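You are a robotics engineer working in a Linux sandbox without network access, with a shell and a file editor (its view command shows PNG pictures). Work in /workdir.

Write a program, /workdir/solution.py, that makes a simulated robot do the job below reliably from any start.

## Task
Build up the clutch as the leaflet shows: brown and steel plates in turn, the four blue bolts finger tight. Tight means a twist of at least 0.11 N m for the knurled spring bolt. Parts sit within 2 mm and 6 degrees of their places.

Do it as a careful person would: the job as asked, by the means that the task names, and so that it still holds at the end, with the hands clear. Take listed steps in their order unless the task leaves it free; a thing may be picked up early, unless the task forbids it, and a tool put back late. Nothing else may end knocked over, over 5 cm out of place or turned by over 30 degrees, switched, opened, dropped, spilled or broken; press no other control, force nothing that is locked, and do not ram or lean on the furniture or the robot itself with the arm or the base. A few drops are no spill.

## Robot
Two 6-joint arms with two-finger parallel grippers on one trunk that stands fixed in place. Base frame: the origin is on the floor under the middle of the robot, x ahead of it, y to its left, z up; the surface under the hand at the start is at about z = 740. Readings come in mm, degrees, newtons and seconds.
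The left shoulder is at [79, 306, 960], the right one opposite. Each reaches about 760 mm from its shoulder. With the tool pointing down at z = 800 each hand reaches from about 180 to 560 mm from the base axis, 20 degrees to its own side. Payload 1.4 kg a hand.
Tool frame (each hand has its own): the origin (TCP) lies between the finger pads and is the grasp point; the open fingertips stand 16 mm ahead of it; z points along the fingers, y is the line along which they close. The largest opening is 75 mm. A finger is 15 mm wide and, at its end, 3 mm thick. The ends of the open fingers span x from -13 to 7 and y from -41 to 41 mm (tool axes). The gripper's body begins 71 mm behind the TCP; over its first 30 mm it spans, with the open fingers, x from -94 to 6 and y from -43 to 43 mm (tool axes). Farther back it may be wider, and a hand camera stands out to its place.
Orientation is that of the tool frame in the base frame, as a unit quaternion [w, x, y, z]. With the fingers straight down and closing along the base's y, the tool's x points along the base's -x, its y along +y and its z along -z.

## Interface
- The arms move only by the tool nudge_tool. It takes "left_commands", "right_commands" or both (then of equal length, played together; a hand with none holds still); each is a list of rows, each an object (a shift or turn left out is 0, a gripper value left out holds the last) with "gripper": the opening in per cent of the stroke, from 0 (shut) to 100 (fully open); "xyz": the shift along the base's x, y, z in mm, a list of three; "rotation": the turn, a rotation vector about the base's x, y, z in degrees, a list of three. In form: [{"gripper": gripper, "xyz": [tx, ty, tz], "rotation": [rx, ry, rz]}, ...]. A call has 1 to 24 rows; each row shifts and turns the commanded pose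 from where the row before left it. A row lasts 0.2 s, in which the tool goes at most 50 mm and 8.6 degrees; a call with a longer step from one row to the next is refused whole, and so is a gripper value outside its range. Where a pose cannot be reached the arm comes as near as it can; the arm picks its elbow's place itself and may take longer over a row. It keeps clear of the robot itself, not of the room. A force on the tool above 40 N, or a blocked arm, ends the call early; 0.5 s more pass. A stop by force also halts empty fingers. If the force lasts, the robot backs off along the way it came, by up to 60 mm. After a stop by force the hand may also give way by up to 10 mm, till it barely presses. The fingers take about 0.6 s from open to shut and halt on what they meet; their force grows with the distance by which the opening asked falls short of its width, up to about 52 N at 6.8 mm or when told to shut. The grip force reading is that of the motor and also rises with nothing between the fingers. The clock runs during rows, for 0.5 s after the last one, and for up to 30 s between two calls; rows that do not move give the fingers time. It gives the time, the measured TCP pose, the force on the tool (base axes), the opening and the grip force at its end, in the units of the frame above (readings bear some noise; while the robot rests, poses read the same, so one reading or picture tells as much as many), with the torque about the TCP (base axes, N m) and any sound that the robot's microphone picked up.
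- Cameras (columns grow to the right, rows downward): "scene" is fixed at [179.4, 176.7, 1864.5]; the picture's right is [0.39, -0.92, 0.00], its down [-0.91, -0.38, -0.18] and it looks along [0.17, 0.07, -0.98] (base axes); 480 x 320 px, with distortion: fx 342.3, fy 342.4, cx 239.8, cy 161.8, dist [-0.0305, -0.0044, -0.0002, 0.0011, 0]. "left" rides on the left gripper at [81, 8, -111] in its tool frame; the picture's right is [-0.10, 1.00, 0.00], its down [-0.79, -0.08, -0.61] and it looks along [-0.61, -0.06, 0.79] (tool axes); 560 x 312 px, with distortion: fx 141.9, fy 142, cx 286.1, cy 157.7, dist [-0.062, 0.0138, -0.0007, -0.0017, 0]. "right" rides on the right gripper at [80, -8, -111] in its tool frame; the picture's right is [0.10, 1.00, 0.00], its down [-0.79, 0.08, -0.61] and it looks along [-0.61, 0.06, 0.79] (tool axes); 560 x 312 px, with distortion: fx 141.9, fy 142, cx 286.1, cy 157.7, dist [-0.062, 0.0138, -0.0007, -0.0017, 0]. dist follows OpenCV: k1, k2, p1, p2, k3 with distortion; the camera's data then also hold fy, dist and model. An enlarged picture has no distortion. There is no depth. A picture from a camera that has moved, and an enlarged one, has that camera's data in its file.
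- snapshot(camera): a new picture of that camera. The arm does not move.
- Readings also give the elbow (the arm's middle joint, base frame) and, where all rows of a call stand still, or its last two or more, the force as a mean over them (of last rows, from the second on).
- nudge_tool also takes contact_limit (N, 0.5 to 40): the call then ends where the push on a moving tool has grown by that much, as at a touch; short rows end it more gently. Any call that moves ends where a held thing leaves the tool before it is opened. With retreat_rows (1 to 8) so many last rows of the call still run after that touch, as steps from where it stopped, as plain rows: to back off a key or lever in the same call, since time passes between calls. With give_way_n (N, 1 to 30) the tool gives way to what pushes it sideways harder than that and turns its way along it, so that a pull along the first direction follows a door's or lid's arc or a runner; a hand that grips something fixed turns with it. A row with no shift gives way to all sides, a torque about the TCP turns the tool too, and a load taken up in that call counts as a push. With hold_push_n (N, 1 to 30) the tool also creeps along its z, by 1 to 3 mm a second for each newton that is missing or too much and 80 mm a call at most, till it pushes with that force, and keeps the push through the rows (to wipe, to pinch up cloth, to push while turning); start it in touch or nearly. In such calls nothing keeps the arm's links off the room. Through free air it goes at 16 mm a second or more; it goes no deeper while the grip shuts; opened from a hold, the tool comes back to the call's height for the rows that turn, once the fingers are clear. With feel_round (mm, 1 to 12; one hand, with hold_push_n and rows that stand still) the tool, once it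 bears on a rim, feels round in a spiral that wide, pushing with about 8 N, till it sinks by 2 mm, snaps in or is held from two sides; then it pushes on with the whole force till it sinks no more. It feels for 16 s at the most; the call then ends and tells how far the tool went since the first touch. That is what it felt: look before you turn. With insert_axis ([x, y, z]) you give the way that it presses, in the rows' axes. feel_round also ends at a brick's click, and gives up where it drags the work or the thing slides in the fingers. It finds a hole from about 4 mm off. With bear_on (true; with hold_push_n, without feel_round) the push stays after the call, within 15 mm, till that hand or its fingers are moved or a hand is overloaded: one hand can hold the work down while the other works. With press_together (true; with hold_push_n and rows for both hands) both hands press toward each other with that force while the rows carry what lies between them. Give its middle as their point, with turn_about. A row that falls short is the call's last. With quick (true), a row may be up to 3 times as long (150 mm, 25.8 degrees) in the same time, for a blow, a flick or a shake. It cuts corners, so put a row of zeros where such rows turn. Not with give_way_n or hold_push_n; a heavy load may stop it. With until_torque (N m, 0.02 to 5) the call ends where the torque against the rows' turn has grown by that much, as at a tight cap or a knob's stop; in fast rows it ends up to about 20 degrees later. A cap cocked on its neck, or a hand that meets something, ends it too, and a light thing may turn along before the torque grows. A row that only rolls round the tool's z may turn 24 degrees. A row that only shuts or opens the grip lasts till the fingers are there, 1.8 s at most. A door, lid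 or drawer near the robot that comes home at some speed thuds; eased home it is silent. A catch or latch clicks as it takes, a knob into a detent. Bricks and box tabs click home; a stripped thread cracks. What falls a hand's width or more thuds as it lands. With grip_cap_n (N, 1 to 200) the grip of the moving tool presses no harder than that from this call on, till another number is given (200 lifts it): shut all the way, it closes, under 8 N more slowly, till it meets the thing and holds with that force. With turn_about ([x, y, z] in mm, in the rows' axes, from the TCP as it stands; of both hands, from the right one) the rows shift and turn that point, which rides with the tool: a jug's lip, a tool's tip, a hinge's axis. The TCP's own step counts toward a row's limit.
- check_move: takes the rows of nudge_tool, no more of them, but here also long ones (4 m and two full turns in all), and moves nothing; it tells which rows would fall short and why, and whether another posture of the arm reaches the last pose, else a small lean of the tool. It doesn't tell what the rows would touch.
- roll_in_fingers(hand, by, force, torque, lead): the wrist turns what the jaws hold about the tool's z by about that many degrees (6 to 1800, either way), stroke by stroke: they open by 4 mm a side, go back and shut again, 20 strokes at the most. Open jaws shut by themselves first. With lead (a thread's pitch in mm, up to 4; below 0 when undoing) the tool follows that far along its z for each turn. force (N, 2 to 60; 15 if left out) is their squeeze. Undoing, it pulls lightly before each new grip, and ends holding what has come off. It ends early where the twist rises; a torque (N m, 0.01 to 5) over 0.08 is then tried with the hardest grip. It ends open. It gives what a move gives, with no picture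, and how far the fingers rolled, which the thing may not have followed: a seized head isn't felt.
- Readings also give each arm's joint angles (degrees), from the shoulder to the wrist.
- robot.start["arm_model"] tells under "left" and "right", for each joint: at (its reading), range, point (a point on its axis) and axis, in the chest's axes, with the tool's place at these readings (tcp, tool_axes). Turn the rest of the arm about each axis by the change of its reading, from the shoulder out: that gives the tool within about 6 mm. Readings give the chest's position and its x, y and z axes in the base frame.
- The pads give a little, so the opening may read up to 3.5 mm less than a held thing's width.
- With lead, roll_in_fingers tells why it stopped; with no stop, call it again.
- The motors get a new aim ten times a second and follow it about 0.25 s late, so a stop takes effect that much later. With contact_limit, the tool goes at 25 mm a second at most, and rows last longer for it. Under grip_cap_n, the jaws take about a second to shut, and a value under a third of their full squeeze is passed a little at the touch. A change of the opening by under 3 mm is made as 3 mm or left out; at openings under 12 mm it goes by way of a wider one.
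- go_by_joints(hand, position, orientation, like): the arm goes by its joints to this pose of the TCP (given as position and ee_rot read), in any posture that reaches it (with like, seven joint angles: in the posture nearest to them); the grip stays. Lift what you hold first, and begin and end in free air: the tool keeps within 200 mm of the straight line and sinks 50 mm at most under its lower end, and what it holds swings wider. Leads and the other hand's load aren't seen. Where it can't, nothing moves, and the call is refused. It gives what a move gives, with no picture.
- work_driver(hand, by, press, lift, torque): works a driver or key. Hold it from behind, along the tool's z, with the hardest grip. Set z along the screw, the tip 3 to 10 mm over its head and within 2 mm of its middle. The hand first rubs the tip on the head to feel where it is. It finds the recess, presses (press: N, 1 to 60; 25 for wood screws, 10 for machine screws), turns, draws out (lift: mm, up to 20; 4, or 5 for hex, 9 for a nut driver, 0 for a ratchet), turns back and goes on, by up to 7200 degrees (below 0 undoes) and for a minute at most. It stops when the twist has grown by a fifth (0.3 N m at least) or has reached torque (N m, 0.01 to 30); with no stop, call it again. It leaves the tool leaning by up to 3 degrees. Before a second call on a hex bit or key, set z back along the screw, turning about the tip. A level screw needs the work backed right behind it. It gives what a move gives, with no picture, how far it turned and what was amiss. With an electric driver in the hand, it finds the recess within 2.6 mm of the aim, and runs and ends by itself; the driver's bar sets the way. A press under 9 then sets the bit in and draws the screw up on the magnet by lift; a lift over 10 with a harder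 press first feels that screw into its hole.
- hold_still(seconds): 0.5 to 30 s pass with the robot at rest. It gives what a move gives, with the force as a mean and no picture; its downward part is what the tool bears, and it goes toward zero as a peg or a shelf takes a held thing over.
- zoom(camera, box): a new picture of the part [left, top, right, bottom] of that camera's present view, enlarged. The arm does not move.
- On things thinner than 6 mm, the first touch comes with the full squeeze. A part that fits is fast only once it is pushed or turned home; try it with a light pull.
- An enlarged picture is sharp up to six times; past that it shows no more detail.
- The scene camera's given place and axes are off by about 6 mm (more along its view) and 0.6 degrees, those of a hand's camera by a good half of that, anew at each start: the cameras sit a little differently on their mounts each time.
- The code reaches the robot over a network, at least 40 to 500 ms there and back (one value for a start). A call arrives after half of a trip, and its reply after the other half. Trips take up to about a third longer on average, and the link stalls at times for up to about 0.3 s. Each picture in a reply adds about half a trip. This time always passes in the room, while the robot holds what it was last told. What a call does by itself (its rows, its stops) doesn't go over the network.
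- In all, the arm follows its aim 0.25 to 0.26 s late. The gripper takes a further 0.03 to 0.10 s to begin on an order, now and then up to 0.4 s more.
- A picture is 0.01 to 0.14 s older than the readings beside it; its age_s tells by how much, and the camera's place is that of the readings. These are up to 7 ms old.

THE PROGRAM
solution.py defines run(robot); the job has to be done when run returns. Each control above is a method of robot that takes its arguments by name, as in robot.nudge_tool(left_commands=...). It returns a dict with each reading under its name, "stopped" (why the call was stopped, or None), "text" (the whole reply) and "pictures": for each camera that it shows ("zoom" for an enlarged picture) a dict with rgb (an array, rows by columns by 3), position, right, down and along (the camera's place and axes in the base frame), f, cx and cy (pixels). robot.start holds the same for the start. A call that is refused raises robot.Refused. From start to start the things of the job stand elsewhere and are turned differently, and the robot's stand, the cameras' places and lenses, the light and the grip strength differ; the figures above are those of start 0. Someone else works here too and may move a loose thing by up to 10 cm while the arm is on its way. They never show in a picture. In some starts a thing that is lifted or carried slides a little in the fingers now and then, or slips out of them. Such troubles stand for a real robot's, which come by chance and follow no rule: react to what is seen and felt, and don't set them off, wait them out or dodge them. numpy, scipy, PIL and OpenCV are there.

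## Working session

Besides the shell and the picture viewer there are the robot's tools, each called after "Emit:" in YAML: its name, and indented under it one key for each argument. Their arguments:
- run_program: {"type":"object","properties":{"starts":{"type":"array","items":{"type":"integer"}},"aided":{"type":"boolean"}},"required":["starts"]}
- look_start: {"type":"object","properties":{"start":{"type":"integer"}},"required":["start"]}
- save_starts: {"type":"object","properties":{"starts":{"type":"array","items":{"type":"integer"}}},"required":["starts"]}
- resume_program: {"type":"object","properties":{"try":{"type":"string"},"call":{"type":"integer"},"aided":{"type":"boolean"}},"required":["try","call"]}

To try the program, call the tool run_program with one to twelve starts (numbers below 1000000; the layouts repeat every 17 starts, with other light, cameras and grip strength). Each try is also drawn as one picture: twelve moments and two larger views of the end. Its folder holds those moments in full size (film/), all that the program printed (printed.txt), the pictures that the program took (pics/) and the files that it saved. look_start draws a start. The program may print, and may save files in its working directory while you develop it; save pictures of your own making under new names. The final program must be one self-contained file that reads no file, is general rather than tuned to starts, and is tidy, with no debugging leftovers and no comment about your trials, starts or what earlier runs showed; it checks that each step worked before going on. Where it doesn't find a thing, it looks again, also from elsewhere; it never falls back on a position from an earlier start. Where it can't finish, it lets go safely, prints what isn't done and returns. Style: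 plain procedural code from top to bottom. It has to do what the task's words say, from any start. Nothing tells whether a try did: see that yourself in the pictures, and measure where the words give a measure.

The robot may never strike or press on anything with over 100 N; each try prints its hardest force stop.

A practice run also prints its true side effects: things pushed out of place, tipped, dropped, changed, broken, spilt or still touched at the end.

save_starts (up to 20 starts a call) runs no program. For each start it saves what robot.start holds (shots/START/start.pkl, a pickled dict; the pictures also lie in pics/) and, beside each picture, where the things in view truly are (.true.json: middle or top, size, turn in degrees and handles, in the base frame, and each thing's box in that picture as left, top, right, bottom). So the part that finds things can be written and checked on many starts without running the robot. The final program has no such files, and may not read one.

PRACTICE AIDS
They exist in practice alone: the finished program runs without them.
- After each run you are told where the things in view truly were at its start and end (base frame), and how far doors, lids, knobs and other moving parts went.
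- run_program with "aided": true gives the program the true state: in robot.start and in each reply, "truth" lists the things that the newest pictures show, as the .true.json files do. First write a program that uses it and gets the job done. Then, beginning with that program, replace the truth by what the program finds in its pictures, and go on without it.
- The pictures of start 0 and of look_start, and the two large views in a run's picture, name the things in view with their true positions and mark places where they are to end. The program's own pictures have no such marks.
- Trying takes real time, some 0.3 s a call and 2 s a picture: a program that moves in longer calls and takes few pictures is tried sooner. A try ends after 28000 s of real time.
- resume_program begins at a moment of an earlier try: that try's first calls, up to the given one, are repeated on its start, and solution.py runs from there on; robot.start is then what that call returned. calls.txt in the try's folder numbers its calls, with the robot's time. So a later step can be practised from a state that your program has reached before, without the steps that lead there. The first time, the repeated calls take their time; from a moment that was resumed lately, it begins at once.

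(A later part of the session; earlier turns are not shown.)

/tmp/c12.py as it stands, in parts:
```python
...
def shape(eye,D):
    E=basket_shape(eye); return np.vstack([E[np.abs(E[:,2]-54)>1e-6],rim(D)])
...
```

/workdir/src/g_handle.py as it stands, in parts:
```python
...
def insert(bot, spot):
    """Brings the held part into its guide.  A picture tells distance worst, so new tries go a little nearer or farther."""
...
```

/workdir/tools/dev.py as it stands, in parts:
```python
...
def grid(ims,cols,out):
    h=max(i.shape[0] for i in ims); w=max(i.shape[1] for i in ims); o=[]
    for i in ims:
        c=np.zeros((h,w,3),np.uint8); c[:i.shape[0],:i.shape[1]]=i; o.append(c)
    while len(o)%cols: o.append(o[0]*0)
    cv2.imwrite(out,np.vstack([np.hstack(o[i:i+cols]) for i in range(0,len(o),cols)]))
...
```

```bash
cd /workdir; cat /tmp/common.py /tmp/run11.py /tmp/run13.py /tmp/run14.py; cat tools/dev.py tools/replay.py build.sh
```

```text
def truth(bot, name):
    return [t for t in bot['truth'] if name in t['name']]

def begin(robot):
    bot = connect(Spy(robot)); t = robot.start['truth']
    bot['truth'] = t['things'] if isinstance(t, dict) else t
    b = truth(bot, 'basket')[0]; bot['basket'] = flat(*b['centre'][:2], TABLE, b['yaw'] + 90)
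    p, w = truth(bot, 'pusher')[0], truth(bot, 'washer')[0]; u = (np.array(p['centre']) - w['centre'])[:2] / 2; v = np.array([u[1], -u[0]]) / 52
    P = np.array(p['centre'][:2]); at = lambda t: flat(*t['centre'][:2], t['foot_top_z'][0], t['yaw'] + 90)
    key = lambda T: np.hypot(T[0, 3] - 60, T[1, 3] - 300)
    bot['where'] = {'push rod': [flat(*(P + u), 744)], 'pusher': [flat(*P, 744)], 'needle bearing': [flat(*(P - u), 751)], 'washer': [flat(*(P - 2 * u), 751)],
                    'bolt': [flat(*(P + u * (1 - k) + 44 * v), 758.4) for k in range(4)]}
    for name, word in (('brown plate', 'brown'), ('steel plate', 'steel'), ('pressure plate', 'red'), ('spring', 'clutch spring')):
        bot['where'][name] = sorted([at(t) for t in truth(bot, word) if 'tray' not in t['name']], key=key)
    bot['mount']['left'], share = calibrate_mount(bot, 'left'); say('mount', share, log6(inv(bot['given mount']['left']) @ bot['mount']['left']))
    park(bot, 'right')
    return bot

def resume(robot, path):
    bot = pickle.load(open(path, 'rb')); bot['robot'] = Spy(robot); bot['held'] = dict.fromkeys(SIDE)
    take_reading(bot, robot.hold_still(seconds=0.5)); return bot

def true_now(bot, name, camera='left'):
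    t = bot['robot'].snapshot(camera=camera)['truth']; DEV['calls'] += 1; t = t['things'] if isinstance(t, dict) else t
    b = truth(bot, 'basket')[0]['centre']
    t = [x for x in t if name in x['name'] and np.hypot(x['centre'][0] - b[0], x['centre'][1] - b[1]) < 70]
    say('TRUE', name, [(x['centre'][0] - b[0], x['centre'][1] - b[1], x['foot_top_z'], x['tilt'], x['yaw']) for x in t])
    return t

def keep(bot, name):
    say('KEEP', name); pickle.dump({k: v for k, v in bot.items() if k not in ('robot', 'reply', 'held')}, open(name.replace(' ', '') + '.pkl', 'wb'))

def fit_one(bot, name, spot=(0, 0), seat=None, release=True):
    part = PARTS[name]; hand = 'left'; seat = part['seat'] if seat is None else seat
    if not pick(bot, hand, name, bot['where'][name].pop(0), basket_place(bot, part, spot)): return say('PICK FAILED', name)
    sent = insert(bot, spot)
    if sent is None: say('INSERT FAILED', name); sent = bot['pose'][hand]
    if not release: return sent
    let_go(bot, hand, sent, bot['basket'][:3, 2])
    see_basket(bot, 12)
    bot['solids'] += [(spot, a, b, low + seat, high + seat) for _, a, b, low, high in part['solids']]
    true_now(bot, {'pressure plate': 'red', 'push rod': 'rod', 'needle bearing': 'bearing', 'spring': 'clutch spring'}.get(name, name.split()[0]))
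    keep(bot, name + str(DEV['calls']))

def run(robot):
    bot = begin(robot); hand = 'left'
    for k in range(7):
        name = ('brown plate', 'steel plate')[k % 2]
        if np.hypot(*(bot['where'][name][0][:2, 3] - [60, 300])) < 655: fit_one(bot, name, seat=29.5 + 5 * (k // 2) + 3 * (k % 2))
    for name in ('push rod', 'pusher', 'needle bearing', 'washer'): fit_one(bot, name)
    if np.hypot(*(bot['where']['pressure plate'][0][:2, 3] - [60, 300])) > 660: return
    fit_one(bot, 'pressure plate')
    for spot in POSTS[:2]: fit_one(bot, 'spring', spot)

def bolt_truth(bot, tag, spot):
    b = truth(bot, 'basket')[0]; c = apply(flat(*b['centre'][:2], 0, b['yaw'] + 90), [*spot, 0])
    t = DEV.get('truth', [])
    say('TRUE', tag, len(t), [(round(x['centre'][0] - c[0]), round(x['centre'][1] - c[1]), x['foot_top_z'], x['tilt'], x['yaw']) for x in t if 'bolt' in x['name'] and np.hypot(x['centre'][0] - c[0], x['centre'][1] - c[1]) < 30])

def see_bolt(bot, spot, z):
    view = look(bot, 'left', outline(bot['basket'], 66, 48, 92))
    bot['basket'], share = search(bot, view, basket_shape, bot['basket'], (8, 8, 8, 3, 3, 3), 7)
    pose, share = search(bot, view, bolt_shape, bot['basket'] @ flat(*spot, z), (1.5, 1.5, 5, 2, 2, 1), 5, with_held=False)
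    r = log6(inv(bot['basket'] @ flat(*spot, 0)) @ pose); say('  bolt seen', share, r)
    look(bot, 'left', outline(bot['basket'] @ flat(*spot, z), 8, 0, 10)); bolt_truth(bot, '', spot); return r[2]

def state(bot, tag, spot):
    r = bot['reply']; seen = aim_at(bot, spot); aside, above, turn = miss_of(bot, 'left', seen)
    say(tag, 'aside', rot(2, -heading_of(bot['pose']['left'])) @ aside, 'above', above, 'F', r['left_wrist_force'], 'M', r['left_moment'], r['left_opening'])

def run(robot):
    bot = begin(robot); hand = 'left'; part = PARTS['bolt']
    dist = lambda s: np.hypot(*(apply(bot['basket'], [*s, 0])[:2] - [60, 300]))
    spots = sorted(POSTS, key=lambda s: -dist(s))
    for n, spot in enumerate(spots[::3]):
        D = dist(spot); near = D < 480
        lean = 20 if near else 44 if D < 610 else 52
        toward = bearing_of(apply(bot['basket'], [*spot, 0]), shoulder(hand)) - yaw_of(bot['basket'])
        room = [a for a in range(0, 61, 5) if joint_margin(hand, bot['basket'] @ flat(*spot, 82) @ grasp_pose(part, toward + a, lean)) > 5]
        half = max(room)
        global plan_grasp
        def plan_grasp(h, p, s, t, leans=None):
            taking = easiest_heading(h, p, s, lean, 1)[1]
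            return {"lean": lean, "grasp": grasp_pose(p, taking, lean), "turn": toward + half - taking, "cost": 0.0, "pivot": polar(0, 0, p["touch"])}
        say('D', D, 'lean', lean, 'half', half)
        plan = pick(bot, hand, 'bolt', bot['where']['bolt'].pop(0), basket_place(bot, part, spot))
        if not plan: return say('PICK FAILED')
        sent = insert(bot, spot)
        if sent is None: say('INSERT FAILED'); sent = bot['pose'][hand]
        up = bot['basket'][:3, 2]; held = bot['held'][hand]
        lower = raised(sent, -2.5, up); move(bot, hand, [(lower, 2.5)], origin=sent); sent = lower
        z = see_bolt(bot, spot, 78); state(bot, 'pressed', spot); keep(bot, 'bolt%d' % DEV['calls'])
        axis = apply(sent @ held['pose'], [0, 0, 0]); base = sent
        about = lambda a, dz=0: frame(axis + dz * up) @ exp6(np.r_[0, 0, 0, up * a]) @ frame(-axis) @ base
        def arcrows(a, b, z0=0, z1=0):
            c = int(np.ceil(abs(b - a) / 8.0)) or 1
            P = [about(a + (b - a) * i / c, z0 + (z1 - z0) * i / c) for i in range(c + 1)]
            return [row_from(*p) for p in zip(P, P[1:])]
        at = 0.0
        for to in [-a for a in (12, 25, 45, 75) if a < 2 * half - 5] + [-2.0 * half]:
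            send(bot, hand, arcrows(at, to) + [{}]); held['turn'] += to - at; at = to
            z = see_bolt(bot, spot, z); state(bot, 'turned %d' % to, spot)
            if near and n == 0:
                send(bot, hand, arcrows(at, at, 0, 7) + [{}]); z2 = see_bolt(bot, spot, z); state(bot, '   pulled', spot)
                send(bot, hand, arcrows(at, at, 7, 0) + [{}])
        lo, dz = at, 3.0
        send(bot, hand, arcrows(at, at, 0, dz) + [{}])
        for k in range(8):
            send(bot, hand, [grip_row(32), {}]); bot['held'][hand] = None
            if k % 3 == 0: z = see_bolt(bot, spot, z); say('axis in tool at end', apply(inv(bot['pose'][hand]) @ bot['basket'], [*spot, z]), held['pose'][:3, 3])
            send(bot, hand, arcrows(lo, 0, dz, dz) + [{}])
            if k % 3 == 0: z = see_bolt(bot, spot, z); say('axis in tool at start', apply(inv(bot['pose'][hand]) @ bot['basket'], [*spot, z]))
            send(bot, hand, [grip_row(0)], grip_cap_n=15)
            if bot['opening'][hand] < 10: say('LOST'); break
            send(bot, hand, arcrows(0, lo, dz, dz + lo / 360) + [{}]); dz += lo / 360
            say('turned', bot['reply']['left_wrist_force'], bot['reply']['left_moment'], bot['opening'][hand], bot['reply']['left_finger_force'])
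        send(bot, hand, [grip_row(32), {}], grip_cap_n=200); z = see_bolt(bot, spot, z)
        if near and n == 0:
            move(bot, hand, [(raised(bot['pose'][hand], 20, up), 10)])
            goal = lambda: bot['basket'] @ flat(*spot, z) @ grasp_pose({**part, 'tip': 4.0, 'touch': 8.0}, toward, 0)
            travel(bot, hand, raised(goal(), 14))
            def sight():
                see_basket(bot, 12); return {"goal": goal(), "up": bot['basket'][:3, 2], "point": [0, 0, FINGER_END]}
            steer(bot, hand, sight, 0.0, 12, 1.2, (-1, 1))
            for k in range(6):
                r = robot.roll_in_fingers(hand=hand, by=1080, force=15, torque=0.15, lead=1.0); take_reading(bot, r); DEV['calls'] += 1
                say('roll', [l for l in r['text'].split('\n') if not l.startswith(('left_', 'right_', 'chest'))], r['left_moment']); z = see_bolt(bot, spot, z)
                if r['stopped']: break
            for cap in (8, 15, 25, 60):
                send(bot, hand, [{'rotation': [0, 0, 7.5]}] * 2); send(bot, hand, [grip_row(0)], grip_cap_n=cap)
                for j in range(3):
                    send(bot, hand, [{'rotation': [0, 0, -5]}] * 2 + [{}] * 3); say('cap', cap, bot['reply']['left_moment'], bot['reply']['left_finger_force'], [l for l in bot['reply']['text'].split('\n') if 'sound' in l])
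                send(bot, hand, [grip_row(30)] + [{'rotation': [0, 0, 7.5]}] * 2, grip_cap_n=200); see_bolt(bot, spot, z)
        lift(bot, hand, 45, up)

def cruise(hand, start, end):
    """Poses along the straight line, kept away from the arm's own base."""
    reach = [np.linalg.norm(T[:2, 3] - shoulder(hand)[:2]) for T in (start, end)]
    legs = []
    for T in between(start, end, 40):
        out = np.r_[T[:2, 3] - shoulder(hand)[:2], 0]
        legs.append((frame(out * max(0.0, min(290.0, *reach) / np.linalg.norm(out) - 1)) @ T, 48))
    return legs

def tiles(robot, cam, size, name):
    out = []
    for i in range(6):
        for j in range(6):
            box = [int(round(size[0] * i / 6)), int(round(size[1] * j / 6)), int(round(size[0] * (i + 1) / 6)), int(round(size[1] * (j + 1) / 6))]
            p = robot.zoom(camera=cam, box=box)['pictures']['zoom']; out.append({**{k: v for k, v in p.items() if k != 'rgb'}, 'box': box, 'png': cv2.imencode('.png', p['rgb'])[1]})
    pickle.dump(out, open(name, 'wb'))

def run(robot):
    bot = connect(robot); t = robot.start['truth']; t = t['things'] if isinstance(t, dict) else t
    for hand in SIDE:
        bot['mount'][hand], share = calibrate_mount(bot, hand); say('mount', hand, share, log6(inv(bot['given mount'][hand]) @ bot['mount'][hand]))
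    for hand in SIDE:
        goal = frame(shoulder(hand) + polar(290, 80 * SIDE[hand], -30), tool_rotation(80 * SIDE[hand], 0))
        say('park', hand, move(bot, hand, cruise(hand, bot['pose'][hand], goal), rest=2), bot['reply'][hand + '_joint angles'])
    r = robot.snapshot(camera='scene'); pickle.dump((r['truth'], r['pictures']['scene']), open('truth.pkl', 'wb'))
    tiles(robot, 'scene', (480, 320), 'scene.pkl')
    b = [x for x in t if 'basket' in x['name']][0]['centre']; point = np.array([b[0] - 130, b[1], 740.0]); hand = 'left'
    heading = bearing_of(point, shoulder(hand)); r = np.clip(np.linalg.norm((point - shoulder(hand))[:2]) - 75, 300, 540)
    goal = frame(shoulder(hand) + polar(r, heading, 0), tool_rotation(heading, 15))
    say('survey', move(bot, hand, cruise(hand, bot['pose'][hand], goal), 0, rest=3), bot['reply'][hand + '_joint angles'])
    r = robot.snapshot(camera='left'); pickle.dump((r['truth'], r['pictures']['left'], {k: v for k, v in bot.items() if k not in ('robot', 'reply')}), open('hand.pkl', 'wb'))
    tiles(robot, 'left', (560, 312), 'left.pkl')
import sys,pickle,numpy as np,cv2,glob,os
from scipy.spatial.transform import Rotation
def load_src(*names):
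    g={}
    for n in names: exec(compile(open('/workdir/src/'+n+'.py').read(),n,'exec'),g)
    return g
def cam_of(p):
    T=np.eye(4); R=np.array([p['right'],p['down'],p['along']]).T
    T[:3,:3]=Rotation.from_matrix(R).as_matrix(); T[:3,3]=p['position']; return T
def rectify(p,T_obj_in_cam,z,half,res=0.2,c=(0,0)):
    a=np.arange(-half,half,res); X,Y=np.meshgrid(a+c[0],-a+c[1])
    P=np.stack([X,Y,X*0+z],-1)@T_obj_in_cam[:3,:3].T+T_obj_in_cam[:3,3]
    u=(P[...,0]/P[...,2]*p['f']+p['cx']).astype('f4'); v=(P[...,1]/P[...,2]*p['f']+p['cy']).astype('f4')
    return cv2.remap(np.ascontiguousarray(p['rgb'][:,:,::-1]),u,v,cv2.INTER_CUBIC)
def grid(ims,cols,out):
    h=max(i.shape[0] for i in ims); w=max(i.shape[1] for i in ims); o=[]
    for i in ims:
        c=np.zeros((h,w,3),np.uint8); c[:i.shape[0],:i.shape[1]]=i; o.append(c)
    while len(o)%cols: o.append(o[0]*0)
    cv2.imwrite(out,np.vstack([np.hstack(o[i:i+cols]) for i in range(0,len(o),cols)]))
def overlay(G,p,T,edges,sc=2,reach=2,crop=None):
    v=G['make_view'](p); im=cv2.resize(np.ascontiguousarray(p['rgb'][:,:,::-1]),None,fx=sc,fy=sc,interpolation=cv2.INTER_CUBIC)
    keep,px,n=G['edges_in_view'](v,T,edges)
    if len(keep):
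        off,st=G['match_edges'](v,px,n,edges[keep,6:],reach)
        for u,o,s in zip(px,off,st):
            c=(0,255,0) if s>0 and abs(o)<1 else (0,0,255)
            cv2.circle(im,tuple(np.round(((u+.5)*sc-.5)*8).astype(int)),8,c,-1,cv2.LINE_AA,3)
    return im
def calibrate(G,items,shape,D,free,reaches=(5,4,3,2,2,2),spread=(30,30,30,10,10,10),fixed_pose=None):
    """items: list of [views,T]; joint fit of dims and poses"""
    inv,apply,exp6=G['inv'],G['apply'],G['exp6']
    for reach in reaches:
        n=len(free); H=np.zeros((n+6*len(items),)*2); b=np.zeros(len(H)); rs=[]
        for i,it in enumerate(items):
            views,T=it[0],it[1]; eye=inv(T)[:3,3]; E=shape(eye,D)
            dE=[]
            for k in free:
                for h in(1e-4,-1e-4,1e-6):
                    E2=shape(eye,{**D,k:D[k]+h})
                    if E2.shape==E.shape: dE.append((E2[:,:3]-E[:,:3])/h); break
                else: dE.append(E[:,:3]*0)
            for v in views:
                keep,px,nn=G['edges_in_view'](v,T,E)
                if len(keep)<3: continue
                rows,off,st=G['edge_equations']([v],T,E,reach)
                J=np.c_[np.array([(rows[:,:3]*d[keep]).sum(1) for d in dE]).reshape(n,len(keep)).T,rows]
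                w=np.minimum(st/0.03,1)*np.maximum(0,1-(off/(max(1.3,reach*0.9)))**2)**2
                idx=list(range(n))+list(range(n+6*i,n+6*i+6))
                H[np.ix_(idx,idx)]+=J.T@(J*w[:,None]); b[idx]+=J.T@(w*off); rs+=list(np.where(st>0,off,9))
        H+=np.diag(np.r_[np.ones(n)*0.3,np.tile(1/np.array(spread,float)**2,len(items))])
        x=np.linalg.solve(H,b)
        for k,d in zip(free,x): D[k]+=d
        for i,it in enumerate(items): it[1]=it[1]@exp6(x[n+6*i:n+6*i+6])
    rs=np.array(rs); sd=np.sqrt(np.diag(np.linalg.inv(H)))[:n]*0.5
    print('inl %.2f rms %.2f'%((abs(rs)<1).mean(),rs[abs(rs)<1.5].std()),' '.join('%s=%.2f(%.2f)'%(k,D[k],s) for k,s in zip(free,sd)))
def tool(d,h):
    q=d[h+'_ee_rot']; T=np.eye(4); T[:3,3]=d[h+'_position']; T[:3,:3]=Rotation.from_quat([q[1],q[2],q[3],q[0]]).as_matrix(); return T
np.set_printoptions(linewidth=200,suppress=True)
import sys,json,time; sys.path.insert(0,'/workdir/tools')
from dev import *
def load_all():
    return load_src(*[os.path.basename(f)[:-3] for f in sorted(glob.glob('/workdir/src/[a-y]_*.py'))])
def views(folder):
    f=open(folder+'/views.pkl','rb'); V=[]
    while True:
        try: V.append(pickle.load(f))
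        except EOFError: break
    Z=sorted(glob.glob(folder+'/pics/*_zoom.png'),key=lambda p:int(os.path.basename(p).split('_')[0]))
    L={}
    for l in open(folder+'/log.txt'):
        try: c=int(l.split('c')[1].split(']')[0])
        except: continue
        L.setdefault(c,[]).append(l.split(']',1)[1].strip())
    for v in V:
        if v['n']<=len(Z): v['file']=Z[v['n']-1]
        v['log']=L.get(v['call'],[]); v['folder']=folder
    return [v for v in V if 'file' in v]
def rebuild(G,v):
    p=json.load(open(v['file'][:-3]+'json')); p['rgb']=cv2.imread(v['file'])[:,:,::-1]
    hand=v['hand']; view={**G['make_view'](p),'hand':hand,'camera':v['camera']}
    held=v['held'] and {**v['held'],'part':G['PARTS'][v['name']]}
    bot={'mount':{hand:v['mount']},'pose':{hand:v['pose']},'opening':{hand:v['opening']},'held':{hand:held},'basket':v['basket'],'solids':v['solids']}
    return bot,view,p
def show(G,bot,view,shape,W,label='',hidden=None,sc=1.5):
    inv,apply=G['inv'],G['apply']; T=inv(view['camera'])@W; E=shape(inv(T)[:3,3])
    if hidden is not None: E=E[~hidden(apply(T,E[:,:3]))]
    keep,px,n=G['edges_in_view'](view,T,E)
    im=cv2.resize(np.clip(view['image'],0,255).astype(np.uint8)[:,:,::-1],None,fx=sc,fy=sc,interpolation=cv2.INTER_CUBIC)
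    if len(keep):
        off,st=G['match_edges'](view,px,n,E[keep,6:],2)
        for u,o,s in zip(px,off,st): cv2.circle(im,tuple(np.round(((u+.5)*sc-.5)*8).astype(int)),6,(0,255,0) if s>0 and abs(o)<1 else (0,0,255),-1,cv2.LINE_AA,3)
    cv2.putText(im,label,(4,16),0,.5,(0,255,255),1); return im
#!/bin/bash
# usage: build.sh extra files...  (concatenates src/[a-y]_*.py, dev hooks and the given files into solution.py)
cd /workdir; cat src/[a-y]_*.py src/z_dev.py "$@" > solution.py; python3 -c "import ast;ast.parse(open('solution.py').read())"
```

```bash
cd /workdir; for s in 0 3 4 7 8 9 10 12 13 14 16; do echo "== $s"; cat runs/025_start$s/log.txt | cut -c1-200; done; ls -la runs/025_start0; cp /tmp/common.py /tmp/run1[134].py old/ 
```

```text
== 0
[   1 c1] mount left 0.79 [4.31, -3.5, -3.11, 0.13, -0.06, -0.05]
[   2 c2] mount right 0.65 [-0.38, 0.4, -1.0, 0.15, -0.08, -0.03]
[   5 c3] park left True [-80.3, 13.8, 0.0, 100.1, 66.3, 90.2, -0.9]
[  10 c4] park right True [-79.9, 14.6, 0.0, 99.3, 66.1, 90.2, -0.3]
[  43 c5] survey True [1.1, 2.2, 0.0, 106.3, 56.9, 89.1, 0.7]
== 3
[   1 c1] mount left 0.95 [2.87, 0.18, -3.4, 0.02, 0.07, 0.15]
[   2 c2] mount right 0.96 [3.86, 0.78, -4.57, 0.09, 0.07, 0.16]
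[   5 c3] park left True [-80.0, 14.4, 0.0, 99.6, 66.2, 90.2, 0.1]
[  10 c4] park right True [-80.1, 14.7, 0.0, 99.3, 66.3, 90.2, -0.2]
[  39 c5] survey True [28.4, 1.7, 0.0, 106.6, 57.0, 89.6, 0.6]
== 4
[   1 c1] mount left 0.99 [0.32, 1.34, 0.35, -0.01, 0.0, 0.04]
[   3 c2] mount right 0.84 [-0.93, -6.47, -1.43, 0.17, -0.09, -0.22]
[   8 c3] park left True [-79.7, 14.0, 0.0, 99.5, 66.4, 90.4, -0.1]
[  13 c4] park right True [-79.9, 14.5, 0.0, 99.4, 66.2, 90.3, -0.4]
[  61 c5] survey True [18.6, 31.6, 0.0, 68.0, 64.9, 89.0, 0.5]
== 7
[   1 c1] mount left 0.89 [-1.14, -2.18, -1.1, -0.2, 0.0, 0.24]
[   3 c2] mount right 0.95 [3.02, -2.51, -1.17, 0.01, 0.01, -0.16]
[   8 c3] park left True [-80.1, 14.7, 0.0, 99.3, 66.4, 90.1, -0.6]
[  13 c4] park right True [-79.8, 14.1, 0.0, 100.1, 66.2, 90.2, 0.0]
[  67 c5] survey True [24.9, 5.9, 0.0, 102.2, 56.9, 89.7, 0.7]
== 8
[   1 c1] mount left 0.96 [-1.65, -1.36, -1.66, 0.18, 0.01, 0.07]
[   2 c2] mount right 0.8 [2.01, -1.67, -0.69, 0.16, -0.01, 0.03]
[   6 c3] park left True [-79.8, 14.5, 0.0, 99.5, 66.3, 90.5, -0.3]
[  11 c4] park right True [-80.1, 14.2, 0.0, 100.1, 66.0, 90.3, -0.4]
[  56 c5] survey True [25.2, 1.7, 0.0, 106.5, 57.2, 88.7, 0.4]
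== 9
[   1 c1] mount left 0.85 [-1.86, -5.32, -2.14, 0.15, -0.06, -0.03]
[   3 c2] mount right 0.88 [1.25, -2.15, 1.02, 0.07, 0.07, 0.12]
[   8 c3] park left True [-80.1, 14.4, 0.0, 99.5, 66.6, 90.4, -0.5]
[  14 c4] park right True [-79.7, 14.2, 0.0, 99.8, 65.7, 90.3, -0.2]
[  65 c5] survey True [20.4, 12.6, 0.0, 94.3, 57.8, 89.1, 0.5]
== 10
[   2 c1] mount left 0.97 [4.33, 2.79, 0.93, -0.24, 0.03, -0.02]
[   5 c2] mount right 0.87 [1.0, -1.7, 8.54, -0.11, 0.04, 0.06]
[  10 c3] park left True [-80.0, 14.5, 0.0, 99.7, 66.3, 90.1, -0.6]
[  15 c4] park right True [-80.0, 14.5, 0.0, 99.4, 66.5, 90.2, -0.4]
[  49 c5] survey True [31.3, 1.5, 0.0, 106.5, 56.8, 89.5, 0.8]
== 12
[   1 c1] mount left 0.98 [3.11, 3.8, -3.38, -0.09, -0.07, -0.22]
[   2 c2] mount right 0.91 [-1.15, 2.0, 0.63, 0.1, -0.03, -0.09]
[   7 c3] park left True [-80.2, 14.0, 0.0, 99.8, 66.0, 90.2, -0.8]
[  12 c4] park right True [-80.2, 14.3, 0.0, 99.6, 66.2, 90.3, 0.0]
[  58 c5] survey True [32.5, 2.2, 0.0, 106.4, 56.8, 89.0, 0.6]
== 13
[   1 c1] mount left 0.96 [0.32, -0.45, -2.61, -0.05, 0.12, 0.44]
[   2 c2] mount right 0.82 [-1.1, -2.66, -1.03, 0.04, 0.03, 0.12]
[   5 c3] park left True [-79.8, 14.1, 0.0, 99.8, 66.3, 90.5, -0.5]
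[   9 c4] park right True [-80.1, 14.2, 0.0, 100.1, 65.7, 90.1, -0.7]
[  47 c5] survey True [35.2, 11.9, 0.0, 94.9, 57.8, 89.1, 1.0]
== 14
[   1 c1] mount left 0.88 [0.35, -2.79, -2.21, -0.03, -0.02, -0.19]
[   2 c2] mount right 0.73 [4.08, -0.92, 3.17, -0.15, 0.01, 0.16]
[   7 c3] park left True [-80.0, 14.1, 0.0, 99.7, 66.3, 90.1, -0.5]
[  12 c4] park right True [-80.0, 14.2, 0.0, 99.7, 66.1, 90.3, -0.5]
[  56 c6] survey True [37.0, 23.2, 0.0, 80.8, 60.4, 89.4, 0.7]
== 16
[   1 c1] mount left 0.98 [-0.95, -0.06, -6.81, -0.03, -0.06, -0.0]
[   2 c2] mount right 0.78 [5.41, -0.2, 2.63, 0.14, 0.13, 0.11]
[   6 c3] park left True [-80.0, 14.5, 0.0, 99.3, 66.7, 90.3, -0.6]
[  10 c4] park right True [-79.9, 14.8, 0.0, 99.0, 66.3, 89.9, -0.7]
[  44 c5] survey True [30.7, 37.2, 0.0, 59.3, 67.4, 89.3, 0.5]
total 17824
drwxr-xr-x  4 agent agent    4096 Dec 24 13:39 .
drwxr-xr-x 66 agent agent    4096 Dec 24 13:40 ..
-rw-r--r--  1 agent agent    1197 Jan  1  1970 calls.txt
drwxr-xr-x  2 agent agent    4096 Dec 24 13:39 film
-rw-r--r--  1 agent agent 1222250 Jan  1  1970 film.png
-rw-r--r--  1 agent agent 2038940 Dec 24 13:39 hand.pkl
-rw-r--r--  1 agent agent 7290720 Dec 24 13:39 left.pkl
-rw-r--r--  1 agent agent     332 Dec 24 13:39 log.txt
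drwxr-xr-x  2 agent agent    4096 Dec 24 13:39 pics
-rw-r--r--  1 agent agent       0 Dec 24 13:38 printed.txt
-rw-r--r--  1 agent agent 7143823 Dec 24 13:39 scene.pkl
-rw-r--r--  1 agent agent   53236 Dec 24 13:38 solution.py
-rw-r--r--  1 agent agent  463571 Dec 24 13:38 truth.pkl
-rw-r--r--  1 agent agent    2109 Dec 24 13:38 views.pkl
```

```bash
cd /workdir; cat > tools/fake.py <<'EOF'
import sys; sys.path.insert(0,'/workdir/tools')
from replay import *
def mosaic(path, scale=1.0):
    """all tiles on one pinhole canvas"""
    tiles=pickle.load(open(path,'rb')); f=np.median([t['f'] for t in tiles])*scale
    ims=[cv2.imdecode(t['png'],1) for t in tiles]; h,w=ims[0].shape[:2]
    lo=np.min([[-t['cx']/t['f'],-t['cy']/t['f']] for t in tiles],0); hi=np.max([[(w-t['cx'])/t['f'],(h-t['cy'])/t['f']] for t in tiles],0)
    W,H=((hi-lo)*f).astype(int); c=-lo*f
    out=np.zeros((H,W,3),np.uint8); mask=np.zeros((H,W),np.uint8)
    for t,im in zip(tiles,ims):
        s=f/t['f']; M=np.array([[s,0,c[0]-s*t['cx']],[0,s,c[1]-s*t['cy']]])
        o=cv2.warpAffine(im,M,(W,H),flags=cv2.INTER_CUBIC,borderMode=cv2.BORDER_REPLICATE); m=cv2.warpAffine(np.ones((h,w),np.uint8),M,(W,H),flags=cv2.INTER_NEAREST)>0
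        out[m]=o[m]; mask[m]=1
    return dict(rgb=out,mask=mask,f=f,cx=c[0],cy=c[1],**{k:tiles[0][k] for k in('position','right','down','along')},tiles=tiles,size=(w,h))
EOF
cat > /tmp/s1.py <<'EOF'
import sys; sys.path.insert(0,'/workdir/tools')
from fake import *
ims=[]
for s in (0,7,10,12):
    m=mosaic('/workdir/runs/025_start%d/scene.pkl'%s); print(s,m['rgb'].shape,m['f'],m['mask'].mean(),m['size'],m['position'],m['along'],{k:v for k,v in m['tiles'][0].items() if k not in('png',)})
    im=cv2.resize(m['rgb'][:,:,::-1],(960,640),interpolation=cv2.INTER_AREA); ims.append(im)
grid(ims,2,'/tmp/o.jpg')
EOF
python3 /tmp/s1.py | cut -c1-700
```

```text
0 (1923, 2876, 3) 1999.45 0.9842832934457851 (480, 320) [ 179.4  176.7 1864.5] [ 0.1694  0.0712 -0.983 ] {'position': array([ 179.4,  176.7, 1864.5]), 'right': array([ 0.3873, -0.9219,  0.    ]), 'down': array([-0.9063, -0.3807, -0.1837]), 'along': array([ 0.1694,  0.0712, -0.983 ]), 'f': 1933.7, 'cx': 1393.7, 'cy': 940.0, 'age_s': 0.092, 'box': [0, 0, 80, 53]}
7 (1922, 2876, 3) 2054.55 0.9854620534648221 (480, 320) [ 102.1 1003.5 1142. ] [ 0.3713 -0.8547 -0.3628] {'position': array([ 102.1, 1003.5, 1142. ]), 'right': array([-0.9172, -0.3984,  0.    ]), 'down': array([-0.1446,  0.3328, -0.9318]), 'along': array([ 0.3713, -0.8547, -0.3628]), 'f': 1991.8, 'cx': 1396.9, 'cy': 941.8, 'age_s': 0.123, 'box': [0, 0, 80, 53]}
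10 (1920, 2874, 3) 2451.7 0.9903402995244723 (480, 320) [ 241.1 1285.  1559.1] [ 0.163  -0.7985 -0.5795] {'position': array([ 241.1, 1285. , 1559.1]), 'right': array([-0.9798, -0.2001,  0.    ]), 'down': array([-0.1159,  0.5678, -0.815 ]), 'along': array([ 0.163 , -0.7985, -0.5795]), 'f': 2400.6, 'cx': 1409.4, 'cy': 950.6, 'age_s': 0.042, 'box': [0, 0, 80, 53]}
12 (1923, 2877, 3) 1793.5 0.9802802400590984 (480, 320) [  85.1  874.8 1442.4] [ 0.3427 -0.6509 -0.6774] {'position': array([  85.1,  874.8, 1442.4]), 'right': array([-0.8848, -0.4659,  0.    ]), 'down': array([-0.3156,  0.5994, -0.7356]), 'along': array([ 0.3427, -0.6509, -0.6774]), 'f': 1717.5, 'cx': 1380.9, 'cy': 930.9, 'age_s': 0.113, 'box': [0, 0, 80, 53]}
```

View /tmp/o.jpg

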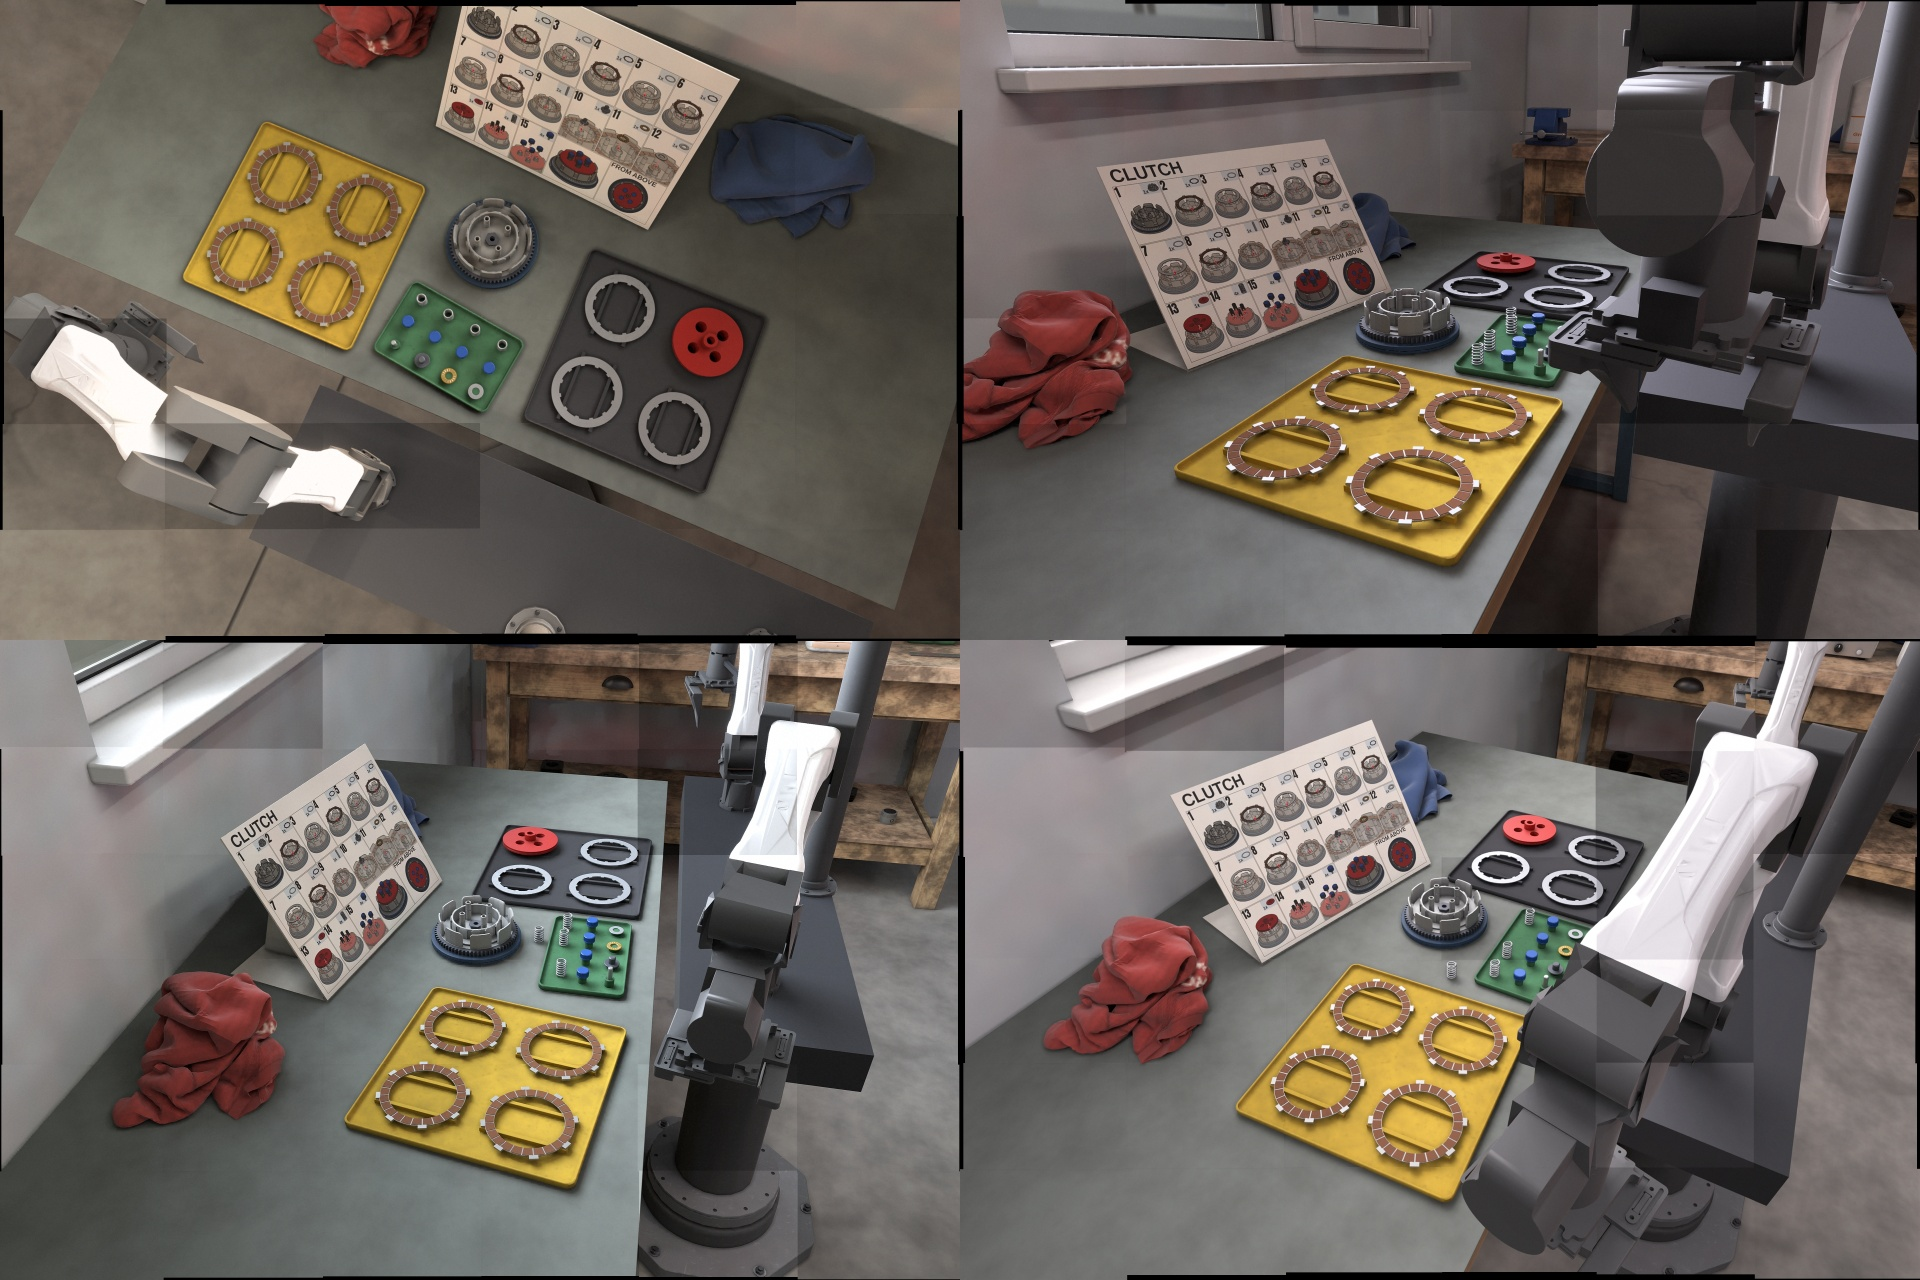

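```bash
cd /workdir; cat > /tmp/s1.py <<'EOF'
import sys; sys.path.insert(0,'/workdir/tools')
from fake import *
ims=[]
for s in (0,7,14,16):
    m=mosaic('/workdir/runs/025_start%d/left.pkl'%s); print(s,m['rgb'].shape,m['f'],m['mask'].mean(),m['size'],m['position'],m['along'])
    im=cv2.resize(m['rgb'][:,:,::-1],(960,540),interpolation=cv2.INTER_AREA); ims.append(im[::-1,::-1])
grid(ims,2,'/tmp/o.jpg')
EOF
python3 /tmp/s1.py | cut -c1-700
```

```text
0 (1801, 3166, 3) 760.2 0.9875811255275811 (560, 312) [ 254.3  300.9 1046.6] [ 0.7898 -0.0807 -0.608 ]
7 (1801, 3166, 3) 760.2 0.9875811255275811 (560, 312) [ 254.6  215.4 1046.4] [ 0.6949 -0.387  -0.6061]
14 (1801, 3166, 3) 760.2 0.9875811255275811 (560, 312) [ 296.2  130.  1043.7] [ 0.6027 -0.5296 -0.597 ]
16 (1801, 3166, 3) 760.2 0.9875811255275811 (560, 312) [ 360.7  128.6 1043.1] [ 0.6578 -0.4686 -0.5897]
```

View /tmp/o.jpg

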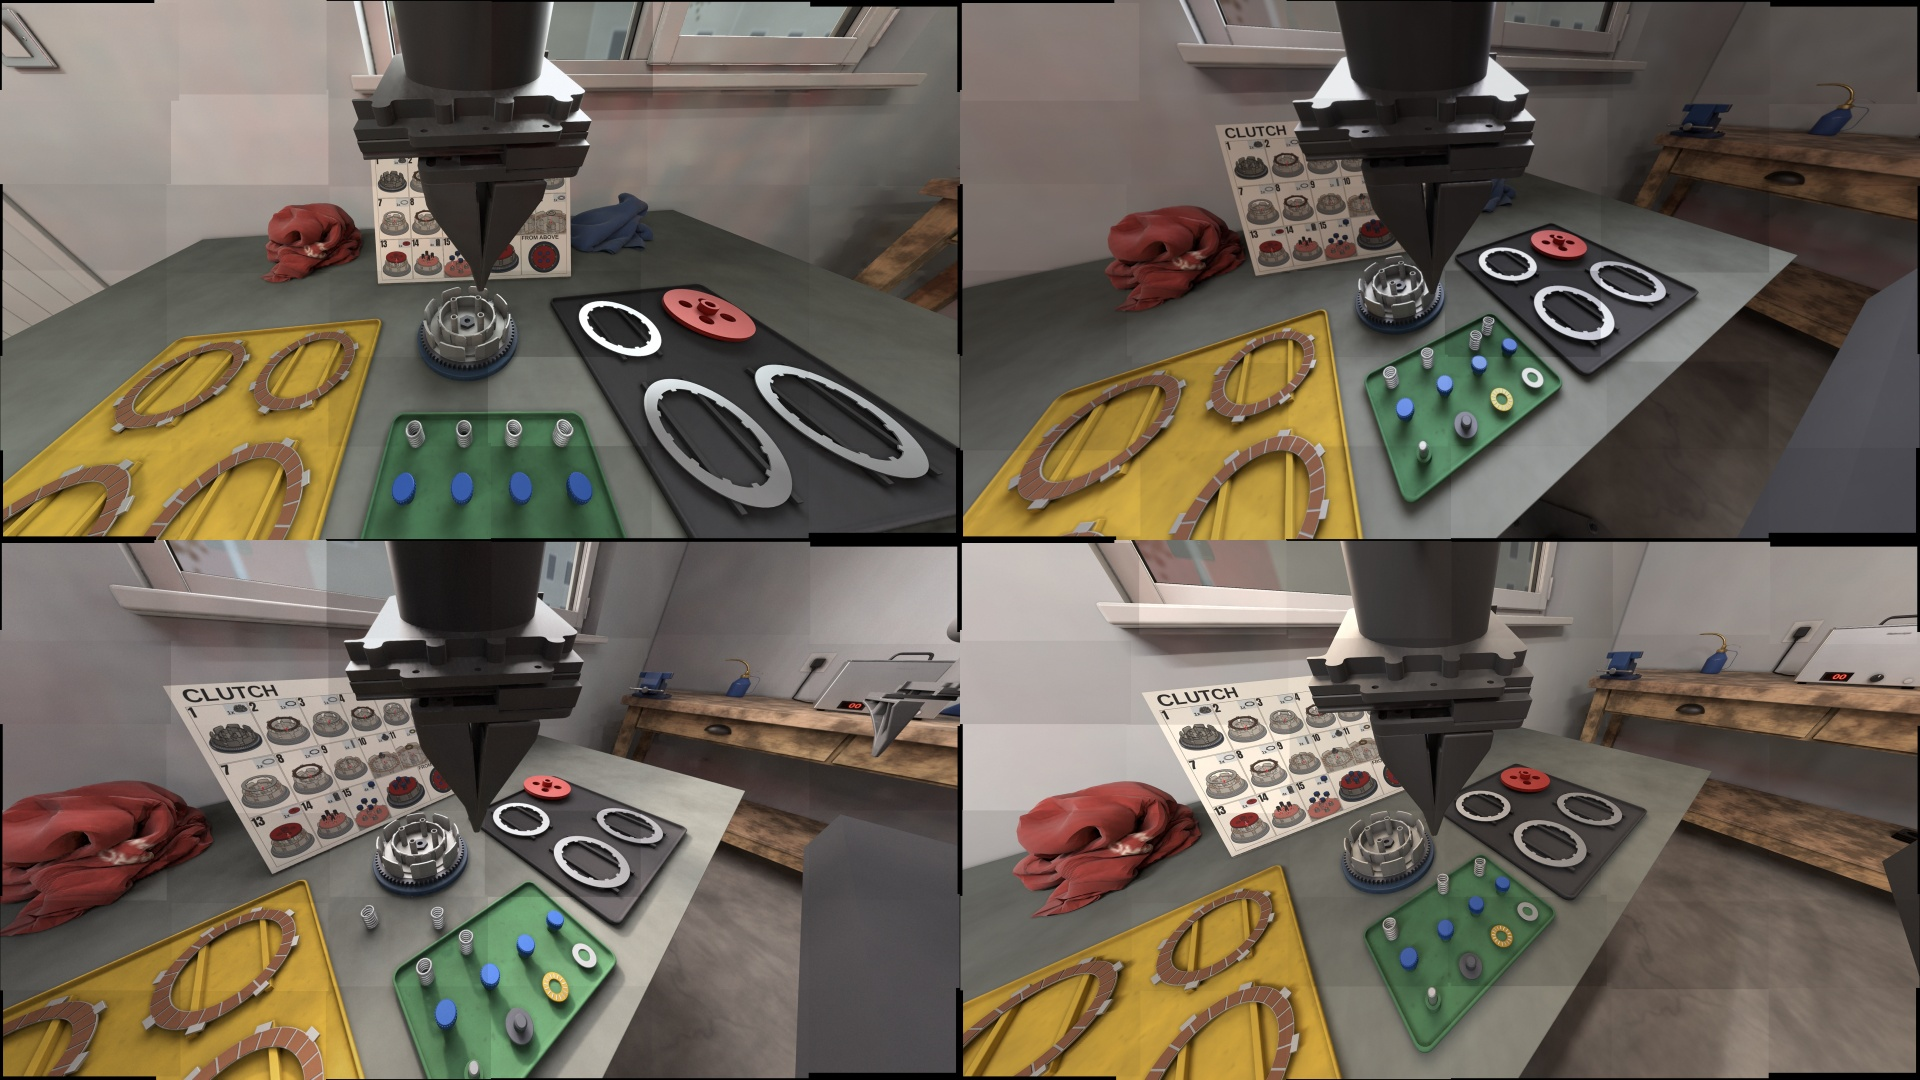

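```bash
cd /workdir; free -g | head -2; nproc; cat > /tmp/s2.py <<'EOF'
import sys; sys.path.insert(0,'/workdir/tools')
from fake import *
import json
for s,c in ((0,'scene'),(12,'scene'),(0,'left')):
    m=mosaic('/workdir/runs/025_start%d/%s.pkl'%(s,c)); k=m['mask'][150:-150,150:-150]; print(s,c,'inner holes',(k==0).sum(),k.size, sorted(set(t['f'] for t in m['tiles'])))
for s in range(17):
    T={}
    for f in glob.glob('/workdir/shots/%d/pics/*.true.json'%s):
        t=json.load(open(f)); t=t['things'] if isinstance(t,dict) else t
        for x in t: T[(x['name'],tuple(x['centre'][:2]))]=x
    T=list(T.values()); L=lambda x:int(np.hypot(x['centre'][0]-60,x['centre'][1]-300)); R=lambda x:int(np.hypot(x['centre'][0]-60,x['centre'][1]+300))
    g=lambda w:sorted([(L(x),R(x)) for x in T if w in x['name'] and 'tray' not in x['name']])
    print(s,'basket',g('basket'),'steel',g('steel'),'red',g('red pres'),'spr',[a for a,b in g('clutch spring')],'washer',g('washer'),'brown',[a for a,b in g('brown')])
print(sorted(set(x['name'] for x in T)))
print(T[0])
EOF
python3 /tmp/s2.py | cut -c1-400
```

```text
               total        used        free      shared  buff/cache   available
Mem:               3           0           3           0           0           3
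2
0 scene inner holes 0 4180848 [1933.7, 1952.9, 1954.8, 1966.5, 1968.5, 1984.3, 1990.3, 1993.4, 1996.4, 2002.5, 2008.6, 2011.7, 2018.9, 2021.0, 2027.2, 2031.4, 2048.2, 2050.4]
12 scene inner holes 0 4182471 [1717.5, 1736.1, 1741.3, 1756.9, 1760.4, 1774.6, 1785.4, 1788.1, 1790.8, 1793.5, 1796.3, 1810.2, 1815.8, 1818.6, 1821.4, 1824.2, 1828.0, 1847.1, 1851.0]
0 left inner holes 0 4301866 [727.6, 731.0, 738.0, 744.4, 745.7, 746.3, 747.0, 749.7, 750.0, 752.3, 754.8, 756.1, 758.5, 759.7, 760.7, 762.0, 765.5, 766.0, 767.7, 773.7, 775.0, 776.3, 777.6, 785.4, 788.1, 793.5, 794.9, 823.1, 824.6]
0 basket [(439, 736)] steel [(364, 435), (484, 326), (487, 542)] red [(582, 459)] spr [288, 292, 304] washer [(208, 551)] brown [336, 453, 463, 554]
1 basket [(462, 638)] steel [(440, 360), (546, 484), (571, 278)] red [(627, 410)] spr [285, 295, 307] washer [(270, 457)] brown [295, 388, 439, 506]
2 basket [(574, 651)] steel [(580, 391), (687, 537), (707, 363)] red [(797, 517)] spr [420, 458, 464] washer [(428, 409)] brown [384, 397, 538, 547]
3 basket [(472, 618)] steel [(481, 328), (579, 461), (615, 266)] red [(695, 419)] spr [318, 335, 359] washer [(322, 400)] brown [277, 331, 430, 466]
4 basket [(630, 748)] steel [(568, 448), (684, 401), (687, 589)] red [(807, 585)] spr [448, 525, 551, 631] washer [(425, 485)] brown [421, 454, 576, 599]
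5 basket [(435, 691)] steel [(401, 396), (515, 511), (527, 299)] red [(640, 480)] spr [294, 296, 306] washer [(248, 480)] brown [284, 387, 424, 499]
6 basket [(480, 715)] steel [(435, 431), (553, 344), (556, 553)] red [(653, 488)] spr [342, 346, 366] washer [(299, 509)] brown [331, 424, 474, 543]
7 basket [(516, 651)] steel [(510, 369), (616, 506), (638, 315)] red [(710, 460)] spr [361, 380, 406] washer [(368, 430)] brown [295, 360, 447, 492]
8 basket [(493, 638)] steel [(510, 369), (616, 506), (638, 315)] red [(726, 468)] spr [343, 361, 377] washer [(347, 433)] brown [327, 381, 480, 518]
9 basket [(547, 691)] steel [(506, 439), (623, 374), (626, 572)] red [(737, 542)] spr [395, 421, 511] washer [(368, 496)] brown [385, 470, 529, 593]
10 basket [(487, 603)] steel [(470, 317), (569, 445), (604, 246)] red [(691, 411)] spr [307, 357, 398] washer [(328, 398)] brown [272, 365, 417, 483]
11 basket [(455, 643)] steel [(449, 367), (554, 495), (580, 292)] red [(665, 442)] spr [293, 305, 325] washer [(283, 444)] brown [295, 381, 442, 503]
12 basket [(485, 593)] steel [(481, 328), (579, 461), (615, 266)] red [(695, 419)] spr [317, 338, 368] washer [(340, 392)] brown [280, 331, 434, 469]
13 basket [(534, 591)] steel [(592, 327), (686, 476), (727, 318)] red [(806, 470)] spr [397, 433, 458] washer [(438, 350)] brown [343, 369, 497, 516]
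14 basket [(580, 592)] steel [(592, 327), (686, 476), (727, 318)] red [(826, 512)] spr [393, 419, 455] washer [(426, 344)] brown [338, 351, 491, 500]
15 basket [(556, 705)] steel [(542, 413), (655, 553), (664, 365)] red [(773, 537)] spr [394, 408, 427] washer [(379, 447)] brown [378, 427, 531, 566]
16 basket [(640, 664)] steel [(650, 424), (757, 575), (776, 416)] red [(867, 569)] spr [496, 548, 575, 727] washer [(508, 433)] brown [445, 465, 599, 614]
['brown friction plate', 'clutch basket on its stand', 'clutch pusher', 'clutch spring', 'needle thrust bearing', 'red pressure plate', 'steel drive plate', 'thrust washer']
{'name': 'clutch basket on its stand', 'centre': [639.0, 27.0, 773.0], 'size': [160.0, 160.0, 66.0], 'yaw': -86.0, 'tilt': 0, 'foot_top_z': [740.0, 806.0], 'box': [176, 190, 209, 223]}
```

```bash
cd /workdir; cat > /tmp/s1.py <<'EOF'
import sys; sys.path.insert(0,'/workdir/tools')
from fake import *
m=mosaic('/workdir/runs/025_start7/scene.pkl'); a=cv2.resize(m['rgb'][720:980,1380:2040,::-1],None,fx=2,fy=2,interpolation=cv2.INTER_CUBIC)
m=mosaic('/workdir/runs/025_start0/left.pkl'); b=m['rgb'][::-1,::-1,::-1][900:1750,1780:3100]
grid([a,b],1,'/tmp/o.jpg')
EOF
python3 /tmp/s1.py | cut -c1-700
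```

```text
(no output)
```

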